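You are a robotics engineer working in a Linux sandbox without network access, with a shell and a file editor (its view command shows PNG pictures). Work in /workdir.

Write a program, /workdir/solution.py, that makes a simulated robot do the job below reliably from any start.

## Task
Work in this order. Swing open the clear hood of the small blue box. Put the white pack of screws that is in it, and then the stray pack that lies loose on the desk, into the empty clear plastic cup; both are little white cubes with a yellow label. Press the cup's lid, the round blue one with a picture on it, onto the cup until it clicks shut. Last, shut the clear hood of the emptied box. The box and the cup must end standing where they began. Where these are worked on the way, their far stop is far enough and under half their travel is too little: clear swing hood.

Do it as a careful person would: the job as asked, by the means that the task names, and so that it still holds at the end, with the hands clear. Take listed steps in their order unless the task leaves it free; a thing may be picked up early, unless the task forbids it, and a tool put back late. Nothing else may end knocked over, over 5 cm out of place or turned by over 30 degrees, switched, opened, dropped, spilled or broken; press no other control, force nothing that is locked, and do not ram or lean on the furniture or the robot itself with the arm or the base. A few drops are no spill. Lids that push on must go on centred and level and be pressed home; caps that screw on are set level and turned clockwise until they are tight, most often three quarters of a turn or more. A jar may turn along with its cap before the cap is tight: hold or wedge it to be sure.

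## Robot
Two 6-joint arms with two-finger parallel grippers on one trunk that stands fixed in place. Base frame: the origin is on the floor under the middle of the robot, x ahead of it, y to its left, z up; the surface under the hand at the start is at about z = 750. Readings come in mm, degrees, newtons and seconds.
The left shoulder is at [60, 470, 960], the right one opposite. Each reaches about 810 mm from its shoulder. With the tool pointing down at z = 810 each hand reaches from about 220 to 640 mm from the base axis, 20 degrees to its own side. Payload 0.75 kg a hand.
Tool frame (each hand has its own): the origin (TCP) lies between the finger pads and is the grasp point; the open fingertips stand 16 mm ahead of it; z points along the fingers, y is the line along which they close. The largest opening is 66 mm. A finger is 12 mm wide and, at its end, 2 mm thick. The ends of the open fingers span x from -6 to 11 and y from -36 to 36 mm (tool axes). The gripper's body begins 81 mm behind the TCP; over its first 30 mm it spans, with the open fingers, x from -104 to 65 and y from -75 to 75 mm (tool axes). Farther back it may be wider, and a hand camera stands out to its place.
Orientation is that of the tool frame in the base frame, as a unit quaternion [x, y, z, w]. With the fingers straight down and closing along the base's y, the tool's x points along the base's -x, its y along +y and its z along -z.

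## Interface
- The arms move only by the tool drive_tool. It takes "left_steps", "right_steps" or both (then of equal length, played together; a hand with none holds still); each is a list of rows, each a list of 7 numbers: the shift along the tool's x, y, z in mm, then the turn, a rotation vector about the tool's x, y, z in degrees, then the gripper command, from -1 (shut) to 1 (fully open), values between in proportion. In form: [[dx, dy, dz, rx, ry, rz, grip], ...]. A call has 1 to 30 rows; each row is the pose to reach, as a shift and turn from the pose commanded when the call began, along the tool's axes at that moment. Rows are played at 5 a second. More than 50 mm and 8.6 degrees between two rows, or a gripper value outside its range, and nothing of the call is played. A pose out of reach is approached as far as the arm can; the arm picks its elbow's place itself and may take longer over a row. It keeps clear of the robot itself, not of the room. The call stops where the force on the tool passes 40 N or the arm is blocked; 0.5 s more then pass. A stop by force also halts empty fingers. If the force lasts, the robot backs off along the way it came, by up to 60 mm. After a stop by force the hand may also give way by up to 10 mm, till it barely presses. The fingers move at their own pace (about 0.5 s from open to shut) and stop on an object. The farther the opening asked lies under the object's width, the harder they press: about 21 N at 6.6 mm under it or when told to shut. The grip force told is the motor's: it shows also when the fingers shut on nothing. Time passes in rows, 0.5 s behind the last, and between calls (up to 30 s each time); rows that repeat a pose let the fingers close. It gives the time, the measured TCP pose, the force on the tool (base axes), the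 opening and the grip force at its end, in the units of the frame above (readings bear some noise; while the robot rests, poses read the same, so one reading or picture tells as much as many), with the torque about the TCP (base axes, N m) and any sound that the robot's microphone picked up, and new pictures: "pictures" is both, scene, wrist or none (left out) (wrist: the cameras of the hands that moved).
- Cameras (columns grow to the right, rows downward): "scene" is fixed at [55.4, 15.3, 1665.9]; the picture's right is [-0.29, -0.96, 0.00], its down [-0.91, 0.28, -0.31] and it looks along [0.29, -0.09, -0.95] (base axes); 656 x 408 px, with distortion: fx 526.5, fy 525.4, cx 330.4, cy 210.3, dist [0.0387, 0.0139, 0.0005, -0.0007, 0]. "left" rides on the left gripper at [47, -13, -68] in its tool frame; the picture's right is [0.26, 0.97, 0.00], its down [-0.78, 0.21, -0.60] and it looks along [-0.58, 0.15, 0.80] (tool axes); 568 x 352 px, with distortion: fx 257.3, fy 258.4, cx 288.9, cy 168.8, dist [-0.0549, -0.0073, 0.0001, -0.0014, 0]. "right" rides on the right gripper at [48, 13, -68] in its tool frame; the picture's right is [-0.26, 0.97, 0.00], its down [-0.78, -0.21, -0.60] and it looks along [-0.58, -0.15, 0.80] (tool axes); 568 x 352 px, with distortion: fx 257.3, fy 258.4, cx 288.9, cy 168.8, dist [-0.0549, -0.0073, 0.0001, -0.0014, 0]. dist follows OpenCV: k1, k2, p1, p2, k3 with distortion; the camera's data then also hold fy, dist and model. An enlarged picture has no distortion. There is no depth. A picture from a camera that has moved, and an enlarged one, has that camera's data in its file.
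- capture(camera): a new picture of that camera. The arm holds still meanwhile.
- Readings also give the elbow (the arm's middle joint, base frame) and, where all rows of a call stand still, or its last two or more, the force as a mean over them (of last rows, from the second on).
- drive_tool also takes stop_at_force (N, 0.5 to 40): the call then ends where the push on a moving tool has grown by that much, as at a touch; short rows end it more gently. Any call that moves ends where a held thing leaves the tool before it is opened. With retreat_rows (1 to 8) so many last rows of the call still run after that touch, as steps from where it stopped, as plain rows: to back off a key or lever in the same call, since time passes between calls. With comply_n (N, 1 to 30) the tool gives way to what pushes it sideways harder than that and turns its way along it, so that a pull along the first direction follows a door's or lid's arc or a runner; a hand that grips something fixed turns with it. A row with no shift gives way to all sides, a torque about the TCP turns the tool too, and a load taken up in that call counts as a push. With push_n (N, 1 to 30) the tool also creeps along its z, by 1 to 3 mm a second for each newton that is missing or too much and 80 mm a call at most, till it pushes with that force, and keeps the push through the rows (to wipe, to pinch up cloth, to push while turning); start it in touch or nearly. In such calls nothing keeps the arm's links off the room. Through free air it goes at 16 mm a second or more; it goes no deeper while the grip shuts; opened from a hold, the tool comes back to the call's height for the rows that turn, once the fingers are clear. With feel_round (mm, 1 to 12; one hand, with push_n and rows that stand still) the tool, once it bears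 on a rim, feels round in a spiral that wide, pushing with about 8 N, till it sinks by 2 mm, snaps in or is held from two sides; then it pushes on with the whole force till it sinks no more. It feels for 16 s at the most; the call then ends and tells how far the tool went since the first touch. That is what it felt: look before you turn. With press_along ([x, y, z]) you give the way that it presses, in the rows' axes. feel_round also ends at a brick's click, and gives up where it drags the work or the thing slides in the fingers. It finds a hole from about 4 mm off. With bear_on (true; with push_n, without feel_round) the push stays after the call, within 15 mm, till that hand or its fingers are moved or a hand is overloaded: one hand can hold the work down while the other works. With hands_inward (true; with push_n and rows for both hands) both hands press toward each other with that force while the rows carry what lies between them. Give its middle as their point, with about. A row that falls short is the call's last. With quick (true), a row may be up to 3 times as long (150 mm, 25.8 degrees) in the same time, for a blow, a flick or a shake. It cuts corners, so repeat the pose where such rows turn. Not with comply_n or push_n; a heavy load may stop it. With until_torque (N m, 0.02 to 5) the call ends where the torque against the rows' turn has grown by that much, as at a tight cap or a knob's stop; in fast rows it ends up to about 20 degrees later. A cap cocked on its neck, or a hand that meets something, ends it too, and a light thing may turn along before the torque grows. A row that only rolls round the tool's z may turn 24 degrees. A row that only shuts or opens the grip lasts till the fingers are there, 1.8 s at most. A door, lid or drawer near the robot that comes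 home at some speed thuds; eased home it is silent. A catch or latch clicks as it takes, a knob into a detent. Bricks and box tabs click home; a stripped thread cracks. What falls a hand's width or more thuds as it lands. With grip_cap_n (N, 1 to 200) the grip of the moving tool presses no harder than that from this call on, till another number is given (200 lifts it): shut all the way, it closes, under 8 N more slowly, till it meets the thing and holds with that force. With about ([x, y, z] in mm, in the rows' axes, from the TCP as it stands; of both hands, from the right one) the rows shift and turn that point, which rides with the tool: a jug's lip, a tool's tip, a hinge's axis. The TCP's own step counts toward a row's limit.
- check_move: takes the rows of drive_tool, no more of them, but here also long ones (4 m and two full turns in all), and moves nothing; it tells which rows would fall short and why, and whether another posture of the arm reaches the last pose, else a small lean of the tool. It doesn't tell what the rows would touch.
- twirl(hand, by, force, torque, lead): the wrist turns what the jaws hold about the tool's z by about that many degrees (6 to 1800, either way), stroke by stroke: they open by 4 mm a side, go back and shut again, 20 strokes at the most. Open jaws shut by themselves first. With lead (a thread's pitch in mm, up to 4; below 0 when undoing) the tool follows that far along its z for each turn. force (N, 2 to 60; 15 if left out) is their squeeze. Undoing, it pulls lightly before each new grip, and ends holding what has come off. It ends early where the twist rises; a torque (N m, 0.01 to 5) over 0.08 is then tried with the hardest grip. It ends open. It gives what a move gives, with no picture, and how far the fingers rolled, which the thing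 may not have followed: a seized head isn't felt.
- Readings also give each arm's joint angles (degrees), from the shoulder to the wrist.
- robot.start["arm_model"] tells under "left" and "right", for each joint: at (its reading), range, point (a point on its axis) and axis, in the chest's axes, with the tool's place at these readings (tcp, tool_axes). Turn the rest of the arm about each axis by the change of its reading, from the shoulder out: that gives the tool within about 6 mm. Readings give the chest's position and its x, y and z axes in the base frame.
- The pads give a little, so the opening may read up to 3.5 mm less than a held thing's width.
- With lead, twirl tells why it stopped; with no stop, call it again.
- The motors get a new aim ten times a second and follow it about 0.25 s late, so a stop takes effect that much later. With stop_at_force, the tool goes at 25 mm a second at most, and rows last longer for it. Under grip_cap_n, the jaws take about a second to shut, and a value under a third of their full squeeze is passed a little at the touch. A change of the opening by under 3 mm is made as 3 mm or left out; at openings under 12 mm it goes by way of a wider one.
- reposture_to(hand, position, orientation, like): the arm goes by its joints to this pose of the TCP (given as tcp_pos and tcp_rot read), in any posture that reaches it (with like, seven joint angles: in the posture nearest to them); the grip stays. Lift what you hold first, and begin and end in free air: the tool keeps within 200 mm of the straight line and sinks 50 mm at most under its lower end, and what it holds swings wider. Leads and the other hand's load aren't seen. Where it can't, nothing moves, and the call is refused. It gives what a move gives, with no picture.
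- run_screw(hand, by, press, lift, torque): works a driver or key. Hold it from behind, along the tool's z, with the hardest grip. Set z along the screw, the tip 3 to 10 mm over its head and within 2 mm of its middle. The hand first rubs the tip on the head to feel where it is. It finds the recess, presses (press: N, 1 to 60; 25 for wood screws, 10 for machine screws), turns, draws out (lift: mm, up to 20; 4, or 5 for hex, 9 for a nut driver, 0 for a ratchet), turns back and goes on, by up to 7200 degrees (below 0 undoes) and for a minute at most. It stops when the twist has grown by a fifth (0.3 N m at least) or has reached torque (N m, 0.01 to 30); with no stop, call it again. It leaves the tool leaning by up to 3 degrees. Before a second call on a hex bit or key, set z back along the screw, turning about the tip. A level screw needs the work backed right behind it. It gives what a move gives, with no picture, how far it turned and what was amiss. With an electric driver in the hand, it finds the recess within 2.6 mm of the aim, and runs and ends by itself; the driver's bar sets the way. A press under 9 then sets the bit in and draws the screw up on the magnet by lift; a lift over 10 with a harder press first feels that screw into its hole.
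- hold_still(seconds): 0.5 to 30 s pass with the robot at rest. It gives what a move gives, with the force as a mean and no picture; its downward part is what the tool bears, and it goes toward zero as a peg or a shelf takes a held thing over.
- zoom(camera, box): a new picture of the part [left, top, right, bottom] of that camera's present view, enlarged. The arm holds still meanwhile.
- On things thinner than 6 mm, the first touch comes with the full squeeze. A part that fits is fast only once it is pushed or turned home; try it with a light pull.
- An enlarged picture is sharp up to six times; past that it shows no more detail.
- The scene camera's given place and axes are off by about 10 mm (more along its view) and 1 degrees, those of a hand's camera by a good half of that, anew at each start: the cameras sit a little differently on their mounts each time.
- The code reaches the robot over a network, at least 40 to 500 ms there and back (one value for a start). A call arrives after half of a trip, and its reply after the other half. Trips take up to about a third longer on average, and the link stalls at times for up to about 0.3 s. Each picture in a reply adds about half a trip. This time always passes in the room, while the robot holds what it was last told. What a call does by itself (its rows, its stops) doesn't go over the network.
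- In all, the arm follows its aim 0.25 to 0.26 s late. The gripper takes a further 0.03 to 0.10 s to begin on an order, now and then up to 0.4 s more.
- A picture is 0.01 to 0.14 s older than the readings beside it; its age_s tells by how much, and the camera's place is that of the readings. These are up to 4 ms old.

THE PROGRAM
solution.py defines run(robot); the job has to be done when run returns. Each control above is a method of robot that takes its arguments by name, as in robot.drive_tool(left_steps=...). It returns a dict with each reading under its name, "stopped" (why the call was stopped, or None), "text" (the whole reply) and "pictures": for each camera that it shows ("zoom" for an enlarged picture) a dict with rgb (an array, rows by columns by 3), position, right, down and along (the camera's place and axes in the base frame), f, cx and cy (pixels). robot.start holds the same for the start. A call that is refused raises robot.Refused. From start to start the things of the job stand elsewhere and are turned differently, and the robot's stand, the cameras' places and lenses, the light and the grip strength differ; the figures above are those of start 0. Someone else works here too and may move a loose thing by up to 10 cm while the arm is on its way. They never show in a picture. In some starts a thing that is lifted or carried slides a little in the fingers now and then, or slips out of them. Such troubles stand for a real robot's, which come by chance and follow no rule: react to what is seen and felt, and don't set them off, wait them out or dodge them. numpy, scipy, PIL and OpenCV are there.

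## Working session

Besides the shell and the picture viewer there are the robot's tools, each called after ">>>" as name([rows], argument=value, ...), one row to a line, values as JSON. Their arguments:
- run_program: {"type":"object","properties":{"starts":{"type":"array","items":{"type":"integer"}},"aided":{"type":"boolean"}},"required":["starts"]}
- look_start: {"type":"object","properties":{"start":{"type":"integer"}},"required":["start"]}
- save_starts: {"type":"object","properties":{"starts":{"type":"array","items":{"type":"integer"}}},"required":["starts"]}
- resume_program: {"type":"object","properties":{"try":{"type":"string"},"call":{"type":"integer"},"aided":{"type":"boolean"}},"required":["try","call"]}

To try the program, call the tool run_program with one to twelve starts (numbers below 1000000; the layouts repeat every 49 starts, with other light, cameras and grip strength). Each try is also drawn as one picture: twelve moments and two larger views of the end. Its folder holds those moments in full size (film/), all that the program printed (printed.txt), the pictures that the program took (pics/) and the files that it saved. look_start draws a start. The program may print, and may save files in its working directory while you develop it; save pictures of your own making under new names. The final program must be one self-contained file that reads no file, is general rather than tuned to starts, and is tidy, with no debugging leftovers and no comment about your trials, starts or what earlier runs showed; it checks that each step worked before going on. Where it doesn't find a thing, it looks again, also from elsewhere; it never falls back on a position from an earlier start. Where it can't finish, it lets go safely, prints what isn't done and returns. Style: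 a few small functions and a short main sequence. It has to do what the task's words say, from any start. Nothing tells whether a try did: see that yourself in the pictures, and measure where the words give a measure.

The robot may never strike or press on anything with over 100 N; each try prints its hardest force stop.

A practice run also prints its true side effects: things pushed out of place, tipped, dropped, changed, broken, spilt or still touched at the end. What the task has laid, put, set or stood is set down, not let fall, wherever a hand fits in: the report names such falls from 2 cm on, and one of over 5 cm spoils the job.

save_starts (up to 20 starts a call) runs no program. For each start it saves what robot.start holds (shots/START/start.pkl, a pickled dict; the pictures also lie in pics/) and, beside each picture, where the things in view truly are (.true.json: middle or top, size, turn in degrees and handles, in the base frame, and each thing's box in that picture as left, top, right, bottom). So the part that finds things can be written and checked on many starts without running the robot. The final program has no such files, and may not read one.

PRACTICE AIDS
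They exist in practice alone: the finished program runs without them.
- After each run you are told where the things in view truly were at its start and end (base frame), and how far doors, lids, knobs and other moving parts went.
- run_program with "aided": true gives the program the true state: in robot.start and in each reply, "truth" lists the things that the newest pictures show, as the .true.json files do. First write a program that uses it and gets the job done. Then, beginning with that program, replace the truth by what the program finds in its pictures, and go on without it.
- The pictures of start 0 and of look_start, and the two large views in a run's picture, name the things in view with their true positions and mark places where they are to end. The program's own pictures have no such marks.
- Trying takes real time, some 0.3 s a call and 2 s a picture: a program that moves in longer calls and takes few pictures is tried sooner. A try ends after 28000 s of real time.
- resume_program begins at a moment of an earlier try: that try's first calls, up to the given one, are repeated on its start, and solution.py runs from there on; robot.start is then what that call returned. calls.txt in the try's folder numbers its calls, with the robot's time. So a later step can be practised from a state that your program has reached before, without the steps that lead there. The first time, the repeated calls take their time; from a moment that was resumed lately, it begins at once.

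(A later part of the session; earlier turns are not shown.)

```bash
cd /workdir; cat src/e_job.py
```

```text
# ---------------------------------------------------------------- finding things and ways to them

class Job:
    """The two hands, what each thing may look like, where it was last seen, and where it has to end."""

    def __init__(self, robot):
        self.robot, self.things, self.homes, self.misses, self.troubles = robot, {}, {}, [], 0
        self.wanted = {"box": [BOX], "lid": [LID, FALLEN], "cup": [CUP], "stray": [PACK, TIPPED]}
        self.untouched = True       # the box's pack has not been reached for yet
        self.left, self.right = Hand(robot, "left"), Hand(robot, "right")

    def use(self, hand):
        (self.right if hand is self.left else self.left).park()
        return hand

    def others(self, *names):
        return [thing for name, thing in self.things.items() if name not in names]

    def place(self, name, pos, kind=None):
        kind = kind or self.things[name].kind
        self.things[name] = self.things[name]._replace(kind=kind, pos=at_height(pos, kind.level))

    def see(self, hand, name, radius=20):
        sight = hand.sight(self.things[name], radius)
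        if sight is None:
            self.misses.append((name, self.things[name].pos))
        self.things[name] = must(sight, f"the {name} is not where it was")
        return sight


def scene_views(job, centres):
    overview = View(job.robot.capture(camera="scene")["pictures"]["scene"])
    return [View(job.robot.zoom(camera="scene", box=overview.window(centre, 160))["pictures"]["zoom"])
            for centre in centres]


def overlook(job, point):
    """Bring the nearer hand to where its camera has a point well in view."""
    hand = job.use(job.left if point[1] >= 0 else job.right)
    rot = attitude(hand.bearing(point))
    hand.travel(at_height(point, CRUISE + 80) + 150 * backward(rot), rot)
    return hand


def hand_views(job, centres):
    return [overlook(job, centre).look(centre, 160) for centre in centres]


def search(job, viewer):
    """The best sight of each wanted thing on the whole desk, or None if one of them does not show."""
    centres = [vec(x, y, DESK + 50) for y in (200, 0, -200, -400) for x in (290, 490)]
    views, found = viewer(job, centres), {}
    for name, kinds in job.wanted.items():
        avoid = [sight for other, sight in found.items() if (name, other) != ("pack", "box")]
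        sights = [recognise(view, kind, centre, 145, avoid, 0.7 if viewer is scene_views else 3)
                  for view, centre in zip(views, centres) for kind in kinds]

        def merit(sight):
            missed = sum(apart(sight.pos, pos) < 45 for missing, pos in job.misses if missing == name)
            return sight.match * 0.8 ** missed - min(apart(sight.pos, job.things.get(name, sight).pos), 100) / 800

        sight = max(sights, key=merit)
        log('survey', name, sight.kind.level, sight.pos, np.array(sorted(s.match for s in sights)[-6:]) * 100, TRUTH(job.robot, sight)) #DBG
        if sight.match < sight.kind.least:
            print(f"The {name} does not show.")
            return None
        found[name] = sight._replace(pos=at_height(sight.pos, sight.kind.level), rot=turn([0, 0, heading(sight.rot[:, 0])]))
    return found


def survey(job, viewer):
    """Find the things, if need be with the hands' cameras, and set their places right by a close look at the box."""
    found = must(search(job, viewer) or viewer is scene_views and search(job, hand_views), "a thing is not to be seen")
    before = dict(job.things)
    job.things.update(found)
    shift = view_box(job).pos - found.pop("box").pos
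    for name, sight in found.items():
        job.place(name, sight.pos + shift)
    if "pack" in found:     # the packs look alike; they are told apart by the one that has stayed put
        twins = job.things["pack"], job.things["stray"]
        job.things["pack"], job.things["stray"] = min(twins, twins[::-1], key=lambda pair: min(
            apart(pair[0].pos, before["pack"].pos), apart(pair[1].pos, before["stray"].pos)))
    job.see(overlook(job, job.things["cup"].pos), "cup", 40)


def backward(rot):
    """The level direction away from where a hand's camera looks."""
    return unit(at_height(rot[:, 0], 0))


def choose(hand, places, rots, things, opening, slide=0):
    """The first attitude in which the hand reaches each place of its fingertips and keeps clear of the things.

    It comes down wide open, and may have to slide up to the places from so far back.
    """
    narrow, wide = hull(opening) + TIP, hull(OPEN) + TIP
    for margin, span, rot in product((16, 7), SPAN, rots):
        tcps = [place - rot @ TIP for place in places]
        overs = [hand.drawn_in(over, rot) for tcp in tcps for over in (tcp - 38 * rot[:, 2], at_height(tcp, CRUISE))]
        bodies = [tcp + back * backward(rot) + narrow @ rot.T for tcp in tcps for back in {0, slide}]
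        bodies += [over + wide @ rot.T for over in overs]
        if all(clearance(body, things) > margin for body in bodies) and all(
                hand.reaches(tcp, rot, span + 1) for tcp in tcps + overs):
            return rot
    return None


def attitudes(hand, point, pitches, yaws=range(0, 360, 15)):
    """Attitudes in the order of liking: upright first, and facing away from the shoulder."""
    bearing = hand.bearing(point)
    pairs = [((yaw - bearing + 180) % 360 - 180, pitch) for yaw in yaws for pitch in pitches]
    pairs.sort(key=lambda pair: abs(pair[0]) + 10 * abs(pair[1]))
    return [attitude(bearing + yaw, pitch) for yaw, pitch in pairs if abs(yaw) <= 95]


def home_in(job, hand, name, rot, gaps):
    """Come down on a thing along the fingers, looking at it from each of these distances."""
    thing = job.things[name]
    hand.travel(thing.pos - gaps[0] * rot[:, 2], rot)
    thing = job.see(hand, name, 55)
    for gap in gaps[1:]:
        hand.move(hand.drawn_in(thing.pos - gap * rot[:, 2], rot), rot)
        thing = job.see(hand, name)
    return thing


def on_box(box, x, z, y=0):
    """A point measured from the middle of the hood's axis."""
    return box.pos + box.rot @ [x, y, HINGE + z]


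def free_spots(job, name, near, room):
    """Places on the desk before the box with this much room round them, the near and roomy ones first.

    After trouble the order is stirred, so that a bad choice is not repeated.
    """
    corner = at_height(job.things["box"].pos, DESK)
    spots = [corner + [x, y, 0] for x in range(-170, -49, 20) for y in range(-400, 1, 20)]
    rated = [(spot, clearance(spot, job.others(name))) for spot in spots]
    rated.sort(key=lambda pair: apart(pair[0], near) - 3 * min(pair[1], 85) + np.random.uniform(0, 30 * job.troubles))
    return [spot for spot, free in rated if free > room]


# ---------------------------------------------------------------- taking and setting down

SLIDE = 24.0                # how far beside a round thing the fingers come down


def close_on(job, hand, name, force):
    """Shut the fingers on a thing and note how it sits in them."""
    thing = job.things[name]
    width = hand.grip(0, force)
    must(thing.kind.width - 8 < width < thing.kind.width + 3, f"the {name} is not in the fingers")
    hand.load = Load(name, (thing.pos - hand.pos) @ hand.rot, -np.degrees(np.arcsin(hand.rot[2, 0])))


def release(job, hand):
    """Open the fingers and lift them, off a round thing sideways first; it is taken to stand where it was held."""
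    name, offset, _ = hand.load
    job.place(name, hand.pos + hand.rot @ offset)
    hand.load = None
    hand.grip(min(hand.width + 16, OPEN))
    if not job.things[name].kind.square:
        hand.move(hand.pos + SLIDE * backward(hand.rot), step=5)
    hand.move(hand.pos + 40 * UP, step=8)
    hand.opening = OPEN


def way_to(job, hand, name, pitches, thing=None):
    """The attitude in which to take a thing, or one that would lie so; a pack is taken by two of its sides."""
    thing = thing or job.things[name]
    yaws = heading(thing.rot[:, 0]) + np.arange(0, 360, 90 if thing.kind.square else 15)
    tips = at_height(thing.pos, max(thing.kind.top - 11, DESK + 2))
    return choose(hand, [tips], attitudes(hand, tips, pitches, yaws), job.others(name),
                  min(thing.kind.width + 18, OPEN), 0 if thing.kind.square else SLIDE)


def spot_for(job, hand, kind):
    """A spot for what the hand holds where the right hand can take it from above: its pose there, and the hand's attitude."""
    name, _, pitch = hand.load
    for lean, spot in product((0, 15), free_spots(job, name, hand.pos, 55)):
        rot = choose(hand, [spot + 10 * UP], attitudes(hand, spot, [min(pitch, 50)]), job.others(name), OPEN)
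        if rot is not None:
            thing = Sight(kind, at_height(spot, kind.level), turn([0, 0, heading(rot[:, 1])]), (), 1)
            if way_to(job, job.right, name, [lean], thing) is not None:
                return thing, rot
    raise Trouble(f"there is no room for the {name}")


def set_down(job, hand):
    name, offset, _ = hand.load
    kind = job.things[name].kind
    thing, rot = spot_for(job, hand, PACK if kind is BOXED else FALLEN if kind is LID else kind)
    place = thing.pos + 2 * UP - rot @ offset
    hand.travel(place + 25 * UP, rot)
    hand.move(place, rot, 6)
    job.things[name] = thing
    release(job, hand)


def pinch(job, hand, name, rot, depth, force):
    """Take a round thing by its rim; the fingers come down beside it and slide in level."""
    hand.opening = OPEN
    thing = home_in(job, hand, name, rot, (110, 55))
    aside, depth = SLIDE * backward(rot), min(depth, thing.pos[2] - DESK - 2)
    hand.move(thing.pos + aside + 8 * UP - rot @ TIP, rot)
    hand.move(thing.pos + aside - depth * UP - rot @ TIP, rot, 6, within=1.5)
    thing = job.see(hand, name, 10)
    hand.move(thing.pos - depth * UP - rot @ TIP, rot, 5)
    close_on(job, hand, name, force)
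    return thing


# ---------------------------------------------------------------- the hood

ASTRIDE = 60.0              # the fingers' opening on the hood, so that opening them fully frees it
# The hand's leans in a twist; the arch's shape lets it open best when upright and shut best when leant back.
OPENING, SHUTTING = np.linspace(24, 8, 6), np.linspace(18, 45, 10)


def arch(angle):
    return outline(np.insert(ARCH, 1, 0, 1), 240)[:, 0] @ turn([0, angle, 0]).T


def stance(job, least):
    """How the left hand gets at the hood, one finger before it and one behind, leaning back by least or more.

    Gives a function to the tool's pose from the fingertips' place and their lean.
    """
    box = job.things["box"]
    for pitch in range(0, 21, 2):
        def pose(x, z, lean, pitch=pitch):
            rot = box.rot @ turn([0, -lean, 0]) @ attitude(-90, pitch)
            return on_box(box, x, z) - rot @ TIP, rot

        if job.left.reaches(*pose(0, 22, least), SPAN[0] + 0.7 * pitch):
            break
    return pose


def before_box(job, thing, margin):
    """Would the left hand meet this thing while it works the hood, or reaches into the full box?"""
    box = job.things["box"]
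    poses = [stance(job, SHUTTING[0])(-13, 13, SHUTTING[-1])]
    if in_box(job):
        poses.append((on_box(box, -24, -14), box.rot @ attitude(0, 57)))
    return min(clearance(pos + (hull(OPEN) + TIP) @ rot.T, [thing]) for pos, rot in poses) < margin


def view_box(job):
    """Look at the box from the side, where the hood's angle shows."""
    hand = job.use(job.left)
    hand.opening = OPEN
    fresh = apart(hand.pos, job.things["box"].pos) > 100
    for offset in ([-45, 0, 165], [-20, 0, 122])[not fresh:]:
        rot = job.things["box"].rot @ turn([0, -25, 0]) @ attitude(-90)
        hand.travel(on_box(job.things["box"], 0, -15) - rot @ offset, rot)
        box = job.see(hand, "box", 45 if fresh else 30)
    return box


def twist_hood(job, leans, pushes):
    """Set the fingers astride the hood, slide the box home, and turn the hood past its catch, bearing down ever harder."""
    hand, box, place = job.left, job.things["box"], stance(job, min(leans))
    points = arch(box.extra[0] + leans[0])
    level = max(z for z in np.arange(0, 35, 0.5) if np.ptp(points[points[:, 2] > z, 0]) > ASTRIDE)
    chord = points[points[:, 2] > level, 0]

    def pose(lean, gap=0, shift=0):
        x, _, z = turn([0, -lean, 0]) @ [(chord.min() + chord.max()) / 2, 0, level + gap]
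        pos, rot = place(x, z, lean)
        return pos + shift, rot

    hand.opening = ASTRIDE
    hand.move(*pose(leans[0], 55))
    hand.move(*pose(leans[0], 5), 8)
    hand.follow([pose(leans[0])] * 2, 10)
    log('touch', leans[0], hand.pos - pose(leans[0])[0], hand.width, vec(*hand.reply['left_contact_force'])) #DBG
    must(abs(hand.pos[2] - pose(leans[0])[0][2]) < 8, "the hood is not between the fingers")
    way = job.homes.setdefault("box", box.pos) - box.pos
    hand.follow([pose(leans[0], 0, part * way) for part in easing(np.linalg.norm(way) / 4)], 13)
    job.place("box", box.pos + way)
    with suppress(Trouble):     # a catch that gives can stop the arm; the next look tells what came of it
        for lean, push in zip(leans, np.minimum(pushes[0] + 2.5 * np.arange(len(leans)), pushes[1])):
            hand.follow([pose(lean, 0, way)], push)
            log('twist', lean, push, hand.pos - pose(lean, 0, way)[0], hand.width, vec(*hand.reply['left_contact_force']), STATE(job.robot)[:1]) #DBG
            if hand.clicked and leans is SHUTTING:
                break
            if hand.width > OPEN - 3:
                hand.opening = ASTRIDE - 3
    hand.follow([(hand.pos, hand.rot)] * 2, 0)      # fingers that open under load would wedge on the hood
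    log('eased', hand.width, STATE(job.robot)[:1]) #DBG
    hand.grip(OPEN)
    log('freed', hand.width, STATE(job.robot)[:1]) #DBG
    hand.move(hand.pos - 50 * hand.rot[:, 2], step=8)


def roll_hood(job, first, last):
    """Take the loose hood along with the shut fingertips, from one angle off the upright to another."""
    hand, place = job.left, stance(job, 18)
    points = arch(job.things["box"].extra[0])
    radius = np.interp(first, np.degrees(np.arctan2(points[:, 0], points[:, 2])), np.linalg.norm(points, axis=1))

    def pose(angle, gap):
        x, _, z = turn([0, angle, 0]) @ UP * (radius + gap)
        return place(x, z, 25)

    hand.opening = 0
    hand.move(*pose(first, 35))
    hand.move(*pose(first, 4), 7)
    hand.follow([pose(angle, -5) for angle in np.r_[first, np.linspace(first, last, 15)]], 0)
    log('roll', last, hand.pos - pose(last, 0)[0], vec(*hand.reply['left_contact_force']), STATE(job.robot)[:1]) #DBG
    hand.move(*pose(last, 8), 6)
    hand.move(at_height(hand.pos, DESK + 135))


def open_hood(job):
    bring_cup(job)
    pushes, at_stop = iter([(14, 22), (18, 26), (22, 28), (22, 30)]), False
    for _ in range(10):
        angle = view_box(job).extra[0]
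        if at_stop and angle > HOOD_TRAVEL - 7:
            return
        at_stop = angle > HOOD_TRAVEL - 25
        if angle < 9:
            twist_hood(job, OPENING, must(next(pushes, None), "the hood's catch does not give"))
        else:
            roll_hood(job, 6, 6 + min(45, HOOD_TRAVEL + 10 - angle))
    raise Trouble("the hood does not open")


def shut_hood(job):
    if before_box(job, job.things["cup"], 10):
        bring_cup(job)
    pushes = iter([(17, 33), (23, 36), (23, 38)])
    for _ in range(10):
        angle = view_box(job).extra[0]
        job.left.clicked &= angle < 8
        if job.left.clicked and apart(job.things["box"].pos, job.homes["box"]) < 15:
            return
        if angle > 12:
            roll_hood(job, -8, -8 - min(45, angle + 3))
        else:
            twist_hood(job, SHUTTING, must(next(pushes, None), "the hood's catch does not take"))
    raise Trouble("the hood does not shut")


# ---------------------------------------------------------------- the packs

ANY_PITCH = (0, 15, -15, 30, -30, 40, -40)


def in_box(job):
    """Is the box's pack still in it, or so close before it that it has to be taken from the front?"""
    if "pack" not in job.things:
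        return job.untouched
    x, y, _ = (job.things["pack"].pos - job.things["box"].pos) @ job.things["box"].rot
    return -75 < x < 35 and abs(y) < 35


def aim_at_label(job, hand):
    """Find the box's pack by its label, as the hand sees it on its way in."""
    pack = job.things["pack"]
    view = hand.look(pack.pos - 10 * UP, 45)
    label = max((snap(view, label_model, pack.pos + pack.rot @ [0, y, z], pack.rot, [1.5, 6, 3, 2, 2, 2], 14)
                 for y, z in product((-10, -5, 0, 5, 10), (-4, 0, 4))), key=lambda sight: sight.match)
    log('label', label.pos - pack.pos, turn_of(label.rot @ pack.rot.T), label.match) #DBG
    return label.pos - pack.pos if label.match > 0.5 else np.zeros(3)


def unbox(job):
    """Draw the pack out from under the open hood and set it on the desk."""
    if job.things["box"].extra[0] < HOOD_TRAVEL - 7:
        open_hood(job)
    bring_cup(job)
    hand = job.use(job.left)
    box = home_in(job, hand, "box", job.things["box"].rot @ attitude(0, 30), (150, 105))
    job.place("pack", job.things.setdefault("pack", box).pos, BOXED)
    job.wanted["pack"], job.untouched = [PACK, TIPPED], False
    pack, box = job.see(hand, "pack", 25), box._replace(pos=hand.recall(BOX))
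    x, y, _ = (pack.pos - box.pos) @ box.rot
    log('pack in box', x, y, heading(box.rot.T @ job.things['pack'].rot[:, 0])) #DBG
    rot = box.rot @ attitude(0, 57)
    grasp = on_box(box, min(x - 2, -6), -23, y) - rot @ [0, 0, 16]
    hand.opening = 40
    hand.move(grasp - 75 * rot[:, 2], rot)
    hand.move(grasp - 35 * rot[:, 2], rot)
    shift = aim_at_label(job, hand)
    grasp, job.things["pack"] = grasp + shift, pack._replace(pos=pack.pos + shift)
    hand.move(grasp - 27 * rot[:, 2], rot, 6, within=1.2)
    hand.move(grasp, rot, 6)
    close_on(job, hand, "pack", 16)
    hand.move(grasp - 60 * rot[:, 2] + 2 * UP, rot, 6)
    hand.move(hand.pos + 70 * UP, box.rot @ attitude(0, 45))
    set_down(job, hand)


def take_pack(job, hand, name, rot):
    job.use(hand)
    hand.opening = OPEN
    pack = home_in(job, hand, name, rot, (160, 90, 45))
    rot = turn([0, 0, (heading(pack.rot[:, 0]) - heading(rot[:, 1]) + 45) % 90 - 45]) @ rot
    grasp = at_height(pack.pos, pack.kind.top - 11) - rot @ TIP
    hand.opening = 44
    hand.move(grasp - 20 * rot[:, 2], rot, within=1.5)
    hand.move(grasp, rot, 6)
    close_on(job, hand, name, 16)
    hand.move(grasp - 45 * rot[:, 2] + 5 * UP, rot, 8)


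def move_pack(job, name):
    """Fetch a pack from where it lies awkwardly to a free spot."""
    for hand in (job.right, job.left):
        rot = way_to(job, hand, name, ANY_PITCH)
        if rot is not None:
            take_pack(job, hand, name, rot)
            return set_down(job, hand)


def shows_in_cup(job, hand, name):
    """Does a look into the cup bear out that this pack lies in it? The second pack covers the first."""
    cup = job.things["cup"]
    view = hand.look(cup.pos - 35 * UP, 45)
    first, second = (recognise(view, kind, cup.pos, 8, lean=8).match for kind in STACKED)
    log('incup', first, second, STATE(job.robot)) #DBG
    return max(first, second) > 0.3 if name == "pack" else first < max(0.75, second + 0.1)


def lower_into_cup(job, hand, rot):
    """Let the held pack go inside the cup's mouth, as deep as the fingers fit."""
    cup = home_in(job, hand, "cup", rot, (105, 55))
    hand.move(cup.pos + 20 * UP - rot @ TIP, rot, within=1.5)
    hand.move(cup.pos - 4 * UP - rot @ TIP, rot, 6)
    hand.load = None
    hand.grip(hand.width + 7)
    hand.move(cup.pos + 30 * UP - rot @ TIP, rot, 8)


def put_in_cup(job, name):
    if in_box(job):
        unbox(job)
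    bring_cup(job)
    hand = job.right
    if way_to(job, hand, name, ANY_PITCH[:3]) is None:
        move_pack(job, name)
    take_pack(job, hand, name, must(way_to(job, hand, name, ANY_PITCH[:3]), f"there is no way to the {name}"))
    rot = must(over_cup(job), "there is no way to the cup")
    with suppress(Slip):        # it may have fallen into the cup all the same
        lower_into_cup(job, hand, rot)
    hand.opening = OPEN
    hand.travel(job.things["cup"].pos + 62 * UP + 35 * backward(rot), rot)
    must(shows_in_cup(job, hand, name), f"the {name} is not in the cup")
    del job.things[name], job.wanted[name]


# ---------------------------------------------------------------- the cup and its lid

def over_cup(job):
    return way_to(job, job.right, "cup", (0, 10))


def way_for_cup(job, start, end):
    """The hand that can carry the cup low from one spot to another, and its attitude for that."""
    way, others = np.linspace(at_height(start, DESK), at_height(end, DESK), 13), job.others("cup")
    if clearance(way[2:-2], others) > job.things["cup"].kind.radius:
        for pitch, hand in product((0, 10, 20, 30), (job.right, job.left)):
            rot = choose(hand, way[::6] + 80 * UP, attitudes(hand, start, [pitch]), others, OPEN, SLIDE)
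            if rot is not None:
                return end, hand, rot
    return None


def route_for_cup(job, spots):
    """The legs by which the cup gets to one of these spots: straight, or else with a stop between."""
    start = job.things["cup"].pos
    routes = [[spot] for spot in spots]
    routes += [[stop, spot] for spot in spots[:2] for stop in free_spots(job, "cup", (start + spot) / 2, 55)[:25]]
    legs = ([way_for_cup(job, *ends) for ends in zip([start] + route, route)] for route in routes)
    return must(next(filter(all, legs), None), "there is no way for the cup")


def carry_cup(job, spot, hand, rot):
    cup = pinch(job, job.use(hand), "cup", rot, 10, 8)
    job.homes.setdefault("cup", cup.pos)
    start, place = hand.pos, hand.pos + at_height(spot - cup.pos, 0)
    hand.move(start + 15 * UP, rot, 5)
    hand.move(place + 15 * UP, rot, 10)
    hand.move(place, rot, 4)
    release(job, hand)
    must(apart(home_in(job, hand, "cup", rot, [55]).pos, spot) < 15, "the cup is not where it was set")


def suits_cup(job, spot, pitches, margin):
    """With the cup on this spot, could the hands get at it, at the box and at the stray pack?"""
    trial = copy(job)
    trial.things = dict(job.things)
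    trial.place("cup", spot)
    if before_box(job, trial.things["cup"], margin) or way_to(trial, job.right, "cup", pitches) is None:
        return False
    return "stray" not in job.things or any(way_to(trial, hand, "stray", ANY_PITCH) is not None for hand in (job.right, job.left))


def bring_cup(job):
    """Stand the cup where it suits, with some play, unless it does so where it is."""
    cup, play = job.things["cup"], (vec(6, 10, 0), vec(-8, -4, 0), vec(5, -8, 0))
    if not suits_cup(job, cup.pos, (0, 10), 14):
        spots = (spot for spot in free_spots(job, "cup", cup.pos, 65)
                 if all(suits_cup(job, spot + shift, [0], 20) for shift in play))
        for leg in route_for_cup(job, list(islice(spots, 6))):
            carry_cup(job, *leg)


def return_cup(job, early=False):
    """Stand the cup where it began; early, only if it leaves the way to the hood free there."""
    cup = job.things["cup"]
    home = job.homes.get("cup", cup.pos)
    if apart(home, cup.pos) > 10 and not (early and before_box(job, cup._replace(pos=home), 24)):
        for leg in route_for_cup(job, [home]):
            carry_cup(job, *leg)


def lay_lid(job):
    """Take the lid and lay it on the cup, centred and level."""
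    bring_cup(job)
    hand = job.use(job.right)
    ways = ([way_to(job, hand, name, [pitch]) for name in ("lid", "cup")] for pitch in (0, 10, 20, 30))
    rot, above = must(next((way for way in ways if way[0] is not None and way[1] is not None), None), "there is no way for the lid")
    cup = home_in(job, hand, "cup", above, (90, 35))
    lid = pinch(job, hand, "lid", rot, 9, 16)
    if lid.kind is LID:
        job.things["stand"] = lid._replace(kind=STAND)
    hand.move(hand.pos + 30 * UP, rot, 6)
    cup = cup._replace(pos=hand.recall(CUP))
    hand.travel(cup.pos + 45 * UP, above)
    middle = hand.pos + hand.rot @ hand.load.offset
    held = snap(hand.look(middle, 45), lid_model, middle, hand.rot @ rot.T, [3, 3, 3, 5, 5, .01], 12)
    log('held', (held.pos - hand.pos) @ hand.rot, hand.load.offset, turn_of(held.rot), held.match) #DBG
    must(held.match > LID.least, "the lid has shifted in the fingers")
    rot = turn(np.degrees(np.cross(above @ hand.rot.T @ held.rot[:, 2], UP))) @ above
    seat = at_height(cup.pos, SEALED.level + 1.5) - rot @ hand.rot.T @ (held.pos - hand.pos)
    hand.move(seat + 12 * UP, rot, 6, within=1)
    hand.clicked = False
    hand.move(seat, rot, 3)
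    hand.follow([(seat, rot)] * 2, 7)
    log('probe', hand.pos - seat, vec(*hand.reply['right_contact_force'])) #DBG
    must(hand.pos[2] > seat[2] - 6, "the cup is not under the lid")
    hand.follow([(seat, rot)] * 2, 1)
    log('lid', hand.pos - seat, vec(*hand.reply['right_contact_force']), hand.width, STATE(job.robot)) #DBG
    release(job, hand)
    del job.things["lid"], job.wanted["lid"]
    job.wanted["cup"] = [SEALED, FALLEN]
    job.place("cup", cup.pos, SEALED)


def press_lid(job):
    """Press on the middle of the lid with the fingertips, harder and harder, till it clicks."""
    hand, rot = job.use(job.right), must(over_cup(job), "there is no way to the cup")
    touch = home_in(job, hand, "cup", rot, [50]).pos - rot @ TIP
    hand.opening = 30
    hand.move(touch + 15 * UP, rot, within=1.5)
    hand.move(touch + 3 * UP, rot, 4)
    for push in (4, 8, 12, 16, 19, 22, 25, 27, 29, 31):
        hand.follow([(touch, rot)] * 2, push)
        log('press', push, hand.pos - touch, vec(*hand.reply['right_contact_force']), STATE(job.robot)[-2:]) #DBG
        if hand.clicked:
            break
    hand.follow([(touch, rot)] * 2, 4)
    hand.move(touch + 40 * UP, rot, 8)
    hand.opening = OPEN


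def shut_cup(job):
    if job.things["cup"].kind is FALLEN:
        del job.wanted["cup"]
        job.wanted.update(lid=[FALLEN], cup=[CUP])
        raise Trouble("the lid has come off the cup")
    if "lid" in job.wanted:
        lay_lid(job)
    if not job.right.clicked:
        press_lid(job)
    must(job.right.clicked, "the lid does not click")
    home_in(job, job.right, "cup", must(over_cup(job), "there is no way to the cup"), [50])


# ---------------------------------------------------------------- the job

def let_go(job, hand):
    """Set down what a hand still holds, and take the hand away."""
    if hand.load and hand.load.name == "cup":
        hand.move(at_height(hand.pos, job.things["cup"].kind.level - (hand.rot @ hand.load.offset)[2]), step=4)
        release(job, hand)
    if not hand.load and hand.opening == 0 and hand.width > 12:
        hand.grip(min(hand.width + 10, OPEN))
    if hand.pos[2] < CRUISE - 30:
        hand.move(hand.pos - 60 * hand.rot[:, 2], step=8)
    if hand.load:
        set_down(job, hand)
    hand.opening = OPEN
    hand.park()


def attempt(job, step):
    """Do a step; after trouble clear the hands, find the things anew, by turns with other cameras, and try again."""
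    job.troubles = 0
    for viewer in (None if job.things else scene_views, scene_views, scene_views, hand_views, scene_views, hand_views):
        try:
            if viewer:
                let_go(job, job.left)
                let_go(job, job.right)
                survey(job, viewer)
            step(job)
            return True
        except (Trouble, job.robot.Refused) as trouble:
            print("Trouble:", trouble)
            job.troubles += 1
            log('TROUBLE', trouble, STATE(job.robot)) #DBG
    return False


def run(robot):
    job = Job(robot)
    steps = [("open the hood", open_hood),
             ("put the box's pack into the cup", lambda job: put_in_cup(job, "pack")),
             ("put the stray pack into the cup", lambda job: put_in_cup(job, "stray")),
             ("press the lid onto the cup", shut_cup),
             ("bring the cup back", lambda job: return_cup(job, early=True)),
             ("shut the hood", shut_hood),
             ("leave the cup where it began", return_cup)]
    while steps and attempt(job, steps[0][1]):
        steps.pop(0)
    for hand in (job.left, job.right):
        with suppress(Trouble, robot.Refused):
            let_go(job, hand)
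    print("Not done: " + ", ".join(words for words, _ in steps) if steps else "Done.")
```

```bash
cd /workdir; cat src/b_see.py src/c_things.py
```

```text
# ---------------------------------------------------------------- pictures

# Short straight pieces (n, 2, 3) of a thing's outline that show in a channel of the picture. They are
# "signed" if the channel is higher on their inner side; a change by "faint" counts as half an edge.
Edges = namedtuple("Edges", "pieces channel signed faint weight")
Sight = namedtuple("Sight", "kind pos rot extra match")


class View:
    """A picture without distortion, in log brightness, with its camera's place and axes."""

    def __init__(self, picture):
        self.place = vec(*picture["position"])
        self.axes = np.array([picture[name] for name in ("right", "down", "along")], float)
        self.focal = vec(picture["f"], picture.get("fy", picture["f"]))
        self.centre = vec(picture["cx"], picture["cy"])
        rgb = np.ascontiguousarray(picture["rgb"])
        if picture.get("dist") is not None:
            lens = np.r_[np.c_[np.diag(self.focal), self.centre], [[0, 0, 1]]]
            rgb = cv2.undistort(rgb, lens, vec(*picture["dist"]))
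        self.size = vec(*rgb.shape[1::-1])
        self.light = light = np.log(cv2.GaussianBlur(rgb.astype(np.float32), (0, 0), 0.8) + 20)
        self.channels = {"grey": light.mean(2), "blue": light[..., 2] - light[..., :2].mean(2),
                         "red": light[..., 0]}

    def moved(self, pos, rot):
        """The same picture with its camera carried along by a turn and a shift."""
        view = copy(self)
        view.place, view.axes = pos + rot @ self.place, self.axes @ rot.T
        return view

    def pixel(self, points):
        local = (points - self.place) @ self.axes.T
        return local[..., :2] / np.maximum(local[..., 2:], 1) * self.focal + self.centre

    def scale(self, point):
        """Pixels per mm at a point."""
        return self.focal[0] / max((point - self.place) @ self.axes[2], 1)

    def window(self, point, radius):
        """The part of the picture around a point, for zoom."""
        half = np.minimum(radius * self.scale(point), self.size / 2)
        middle = np.clip(self.pixel(point), half, self.size - half)
        return [int(v) for v in np.r_[middle - half, middle + half]]

    def sample(self, channel, pixels):
        return cv2.remap(self.channels[channel], pixels.astype(np.float32), None, cv2.INTER_LINEAR,
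                         borderValue=np.nan)


def outline(corners, count):
    """A line through the corners in short pieces; counterclockwise, its inner side is the enclosed one."""
    corners = np.array(corners, float)
    run = np.r_[0, np.cumsum(np.linalg.norm(np.diff(corners, axis=0), axis=1))]
    marks = np.linspace(0, run[-1], count + 1)
    points = np.stack([np.interp(marks, run, c) for c in corners.T], -1)
    return np.stack([points[:-1], points[1:]], 1)


def circle(radius, z):
    angles = np.linspace(0, 2 * np.pi, 61)
    points = np.c_[radius * np.cos(angles), radius * np.sin(angles), z + 0 * angles]
    return np.stack([points[:-1], points[1:]], 1)


def rectangle(x, y, z, corner):
    """The straight sides of a rounded rectangle with these half sizes."""
    half = np.r_[outline([[corner - x, -y, z], [x - corner, -y, z]], 14),
                 outline([[x, corner - y, z], [x, y - corner, z]], 14)]
    return np.r_[half, half * [-1, -1, 1]]


def alignment(slope, edges):
    """Slopes (complex) as marks up to 1 long; those of unsigned edges point to twice their angle."""
    power = 1 if edges.signed else 2
    slope = np.where(np.isfinite(slope), slope, 0)
    return slope ** power / (np.abs(slope) ** power + edges.faint ** power)


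def scan(view, shape, around, radius, yaws, avoid):
    """The best few poses of a shape that lies level near a point, found in a straightened top view."""
    cell = max(0.5, 1 / view.scale(around))
    size = max(apart(edges.pieces, [0, 0]).max() for edges in shape) + 2
    marks = np.arange(-radius - size, radius + size, cell)
    plane = np.stack([*np.meshgrid(marks, marks), np.zeros((len(marks),) * 2)], -1) + around
    pixels, maps = view.pixel(plane), np.zeros((len(yaws), *plane.shape[:2]), np.float32)
    for edges in shape:
        down, right = np.gradient(view.sample(edges.channel, pixels))
        field = alignment(2 * (right + 1j * down), edges)
        for total, yaw in zip(maps, yaws):
            ends = edges.pieces @ turn([0, 0, yaw]).T
            normal = unit(ends[:, 1] - ends[:, 0]) @ [1j, -1, 0]
            kernel = np.zeros((2 * int(size / cell) + 1,) * 2, complex)
            spots = np.rint(ends.mean(1)[:, 1::-1] / cell).astype(int) + len(kernel) // 2
            np.add.at(kernel, tuple(spots.T), normal ** (2 - edges.signed) * edges.weight / len(ends))
            total += sum(cv2.filter2D(part(field), -1, part(kernel), borderType=0) for part in (np.real, np.imag))
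    maps = gaussian_filter(maps, (0, 0.8 / cell, 0.8 / cell))
    maps[:, apart(plane, around) > radius] = -1
    for other in avoid:
        maps[:, apart(plane, other.pos) < other.kind.radius] = -1
        if other.kind.name == "lid":
            maps[:, apart(pixels, view.pixel(other.pos)) < other.kind.radius * view.scale(other.pos)] = -1
    poses = []
    for _ in range(3):
        yaw, row, column = np.unravel_index(maps.argmax(), maps.shape)
        poses.append((plane[row, column], turn([0, 0, yaws[yaw]])))
        maps[:, apart(plane, plane[row, column]) < 6] = -1
    return poses


def snap(view, model, pos, rot, spread, reach, extra=()):
    """Pull a model's outline onto the edges within reach (pixels) of it.

    model(eye, *extra) lists its Edges as seen from a place in its own axes. spread says how sure
    the given values are: x, y, z, the three turns and the extra ones.
    """
    spread, eye = vec(*spread), (view.place - pos) @ rot

    def state(x):
        x = x * spread
        return pos + x[:3], turn(x[3:6]) @ rot, extra + x[6:]

    def drawn(x):
        p, r, more = state(x)
        return view.pixel(np.concatenate([edges.pieces for edges in model(eye, *more)]) @ r.T + p)

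    shape, x = model(eye, *extra), np.zeros(len(spread))
    cuts = np.cumsum([len(edges.pieces) for edges in shape])[:-1]
    for width in np.geomspace(reach, 1.2, 9):
        ends = drawn(x)
        middle, along = ends.mean(1), unit(ends[:, 1] - ends[:, 0] + 1e-9)
        normal, steps = along[:, ::-1] * [1, -1], np.linspace(-2, 2, 25) * width
        probes = middle[:, None] + steps[:, None] * normal[:, None]
        pull, trust, match = [], [], 0
        for edges, at, n, a in zip(shape, *(np.split(v, cuts) for v in (probes, normal, along))):
            across, lengthwise = (view.sample(edges.channel, at + d[:, None])
                                  - view.sample(edges.channel, at - d[:, None]) for d in (n, a))
            mark = np.maximum(alignment(across + 1j * lengthwise, edges).real, 0)
            near = np.exp(-0.5 * (steps / width) ** 2)
            share = np.nan_to_num(mark * across ** 2) * near
            pull.append(share @ steps / (share.sum(1) + 1e-9))
            trust.append((mark * near).max(1) * edges.weight * 100 / len(at))
            match += edges.weight * np.mean(alignment(across + 1j * lengthwise, edges).real @ near) / near.sum()
        pull, trust = np.concatenate(pull), np.concatenate(trust)
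        slopes = np.array([((drawn(x + d) - ends).mean(1) * normal).sum(1) for d in 0.01 * np.eye(len(x))]) * 100
        step = 0 * x
        for _ in range(4):
            weighted = slopes * trust / (width ** 2 + 4 * (pull - step @ slopes) ** 2)
            step = np.linalg.solve(weighted @ slopes.T + np.eye(len(x)), weighted @ pull - x)
        x = x + step
    return Sight(None, *state(x), match)


# ---------------------------------------------------------------- what the things look like

HINGE = 30.0                # the hood's axis above the tray's rim
HOOD_TRAVEL = 72.0
# The shut hood's arch from its lip to its back edge, (x, z) from the axis.
ARCH = np.array([(-35.9, -26.2), (-36.4, -10), (-35.9, 0), (-34.8, 10), (-32.3, 20.2), (-27.7, 29.3), (-20.5, 35.3),
                 (-12.3, 38.9), (-5, 39.4), (3, 38.4), (12.3, 35.3), (20.5, 31.3), (28.7, 25.2), (34.8, 17.2),
                 (36.9, 10), (35.9, 2), (30.7, -4.5)])


def facing(pieces, inner, eye):
    """The pieces, run so that a point lies on their inner side as seen from the eye."""
    side = (np.cross(pieces[:, 1] - pieces[:, 0], inner - pieces[:, 0]) * (eye - pieces[:, 0])).sum(1)
    return np.where(side[:, None, None] > 0, pieces, pieces[:, ::-1])


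def finger_model(eye):
    """The dark open fingers, in the tool's axes."""
    sides = ([[15.3, 48.9, -18], [8.5, 35.2, 15]], [[7.5, 33, 16], [-1, 33, 16]], [[-2, 33.1, 15], [-13.5, 36.1, -18]])
    pieces = [facing(outline(np.multiply(side, [1, way, 1]), count), vec(3, 34.5 * way, 5), eye)[:, ::-1]
              for way in (1, -1) for side, count in zip(sides, (14, 8, 14))]
    return [Edges(np.concatenate(pieces), "grey", True, 0.1, 1)]


def pack_model(eye):
    return [Edges(rectangle(12.85, 12.85, 0, 3), "grey", True, 0.06, 1)]


def tipped_pack_model(eye):
    return [Edges(rectangle(12.85, 10.85, 0, 3), "grey", True, 0.06, 1)]


def label_model(eye):
    """The yellow label on a pack's front, from the middle of its top."""
    sides = outline([[-13, 11.7, -15], [-13, 11.7, -2], [-13, -11.7, -2], [-13, -11.7, -15]], 30)
    return [Edges(facing(sides, vec(-13, 0, -11), eye)[:, ::-1], "blue", True, 0.1, 1)]


def cup_model(eye):
    return [Edges(circle(27.2, 0), "grey", False, 0.015, 0.65), Edges(circle(18.8, -88), "grey", False, 0.015, 0.35)]


def lid_model(eye):
    return [Edges(circle(19.25, 0), "red", True, 0.04, 0.3), Edges(circle(23.15, 0), "red", True, 0.04, 0.3),
            Edges(circle(31.45, -2), "blue", True, 0.04, 0.4)]


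def glaring_lid_model(eye):
    """The lid with a lamp mirrored in its flat top: a white disc in a blue rim."""
    return [Edges(circle(28.9, 0), "red", True, 0.1, 0.5), Edges(circle(28.9, 0)[:, ::-1], "blue", True, 0.04, 0.5)]


def box_model(eye, angle=0.0):
    """The blue tray and hinge pins, and the clear hood swung open by an angle."""
    hinge, side = HINGE * UP, 5.5 * unit(np.cross([0, 1, 0], eye - HINGE * UP))
    pins = [facing(outline([[0, 32 * way, HINGE], [0, 38 * way, HINGE]], 5) + side * k, hinge, eye)
            for way in (1, -1) for k in (1, -1)]
    arches = [outline(np.insert(ARCH, 1, y, 1), 36) for y in (-38.5, 38.5)]
    ends = [outline([[x, -36, z], [x, 36, z]], count) for (x, z), count in zip(ARCH[[0, -1]], (18, 13))]
    cheeks = [outline([[-35.8, y, -24.4], [-14.4, y, -11.8]], 12) for y in (-38, 38)]
    hood = [Edges(np.concatenate(part) @ turn([0, angle, 0]).T + hinge, "grey", False, 0.02, weight)
            for part, weight in ((arches, 0.18), (ends, 0.11), (cheeks, 0.18))]
    return [Edges(rectangle(39.4, 36.8, 0, 6) + [7, 0, 0], "blue", True, 0.04, 0.4),
            Edges(np.concatenate(pins), "blue", True, 0.04, 0.13), *hood]


# level: the height of a model's origin; top: of the thing; yaws and extras: what is tried first;
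# least: the match that counts as seen; lean: how well a sight tells the upright, in degrees.
Kind = namedtuple("Kind", "name models level top radius width square yaws extras least lean")
PACK = Kind("pack", [pack_model], DESK + 21.5, DESK + 22, 18, 26, 10, range(-45, 45, 10), [()], 0.6, 20)
BOXED = PACK._replace(level=PACK.level + 4)
STACKED = [PACK._replace(level=DESK + 42), PACK._replace(level=DESK + 64)]      # in the tapering cup
TIPPED = BOXED._replace(models=[tipped_pack_model], top=DESK + 26, yaws=range(-90, 90, 10))
CUP = Kind("cup", [cup_model], DESK + 89.5, DESK + 90, 28, 54, 0, [0], [()], 0.4, 1.0)
LID = Kind("lid", [lid_model, glaring_lid_model], DESK + 116, DESK + 116, 32, 63, 0, [0], [()], 0.5, 0.4)
FALLEN = LID._replace(level=DESK + 7, top=DESK + 7)
STAND = LID._replace(top=DESK + 108, radius=18, width=36)
SEALED = LID._replace(name="shut cup", level=DESK + 93, top=DESK + 93)
BOX = Kind("box", [box_model], DESK + 8, DESK + 82, 55, 84, 35, range(-24, 25, 6), [(a,) for a in range(0, 73, 9)], 0.35, 1.5)


def recognise(view, kind, near, radius, avoid=(), lean=3.0):
    """The best sight of a thing near a point; its match tells whether it is there at all."""
    near, reach = at_height(near, kind.level), np.clip(2.5 * view.scale(near), 3, 14)

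    def best(starts):
        fits = [(snap(view, model, pos, rot, [5, 5, 1.5, lean, lean, 6] + [12] * len(extra), reach, extra), model)
                for model, pos, rot, extra in starts]
        return max(fits, key=lambda fit: fit[0].match)

    def level_part(model):
        return [edges for edges in model(500 * UP) if np.abs(edges.pieces[..., 2]).max() < 5]

    sight, model = best((model, pos, rot, extra) for model in kind.models for extra in kind.extras[::4]
                        for pos, rot in scan(view, level_part(model), near, radius, kind.yaws, avoid))
    return best((model, sight.pos, sight.rot, extra) for extra in kind.extras)[0]._replace(kind=kind)
```

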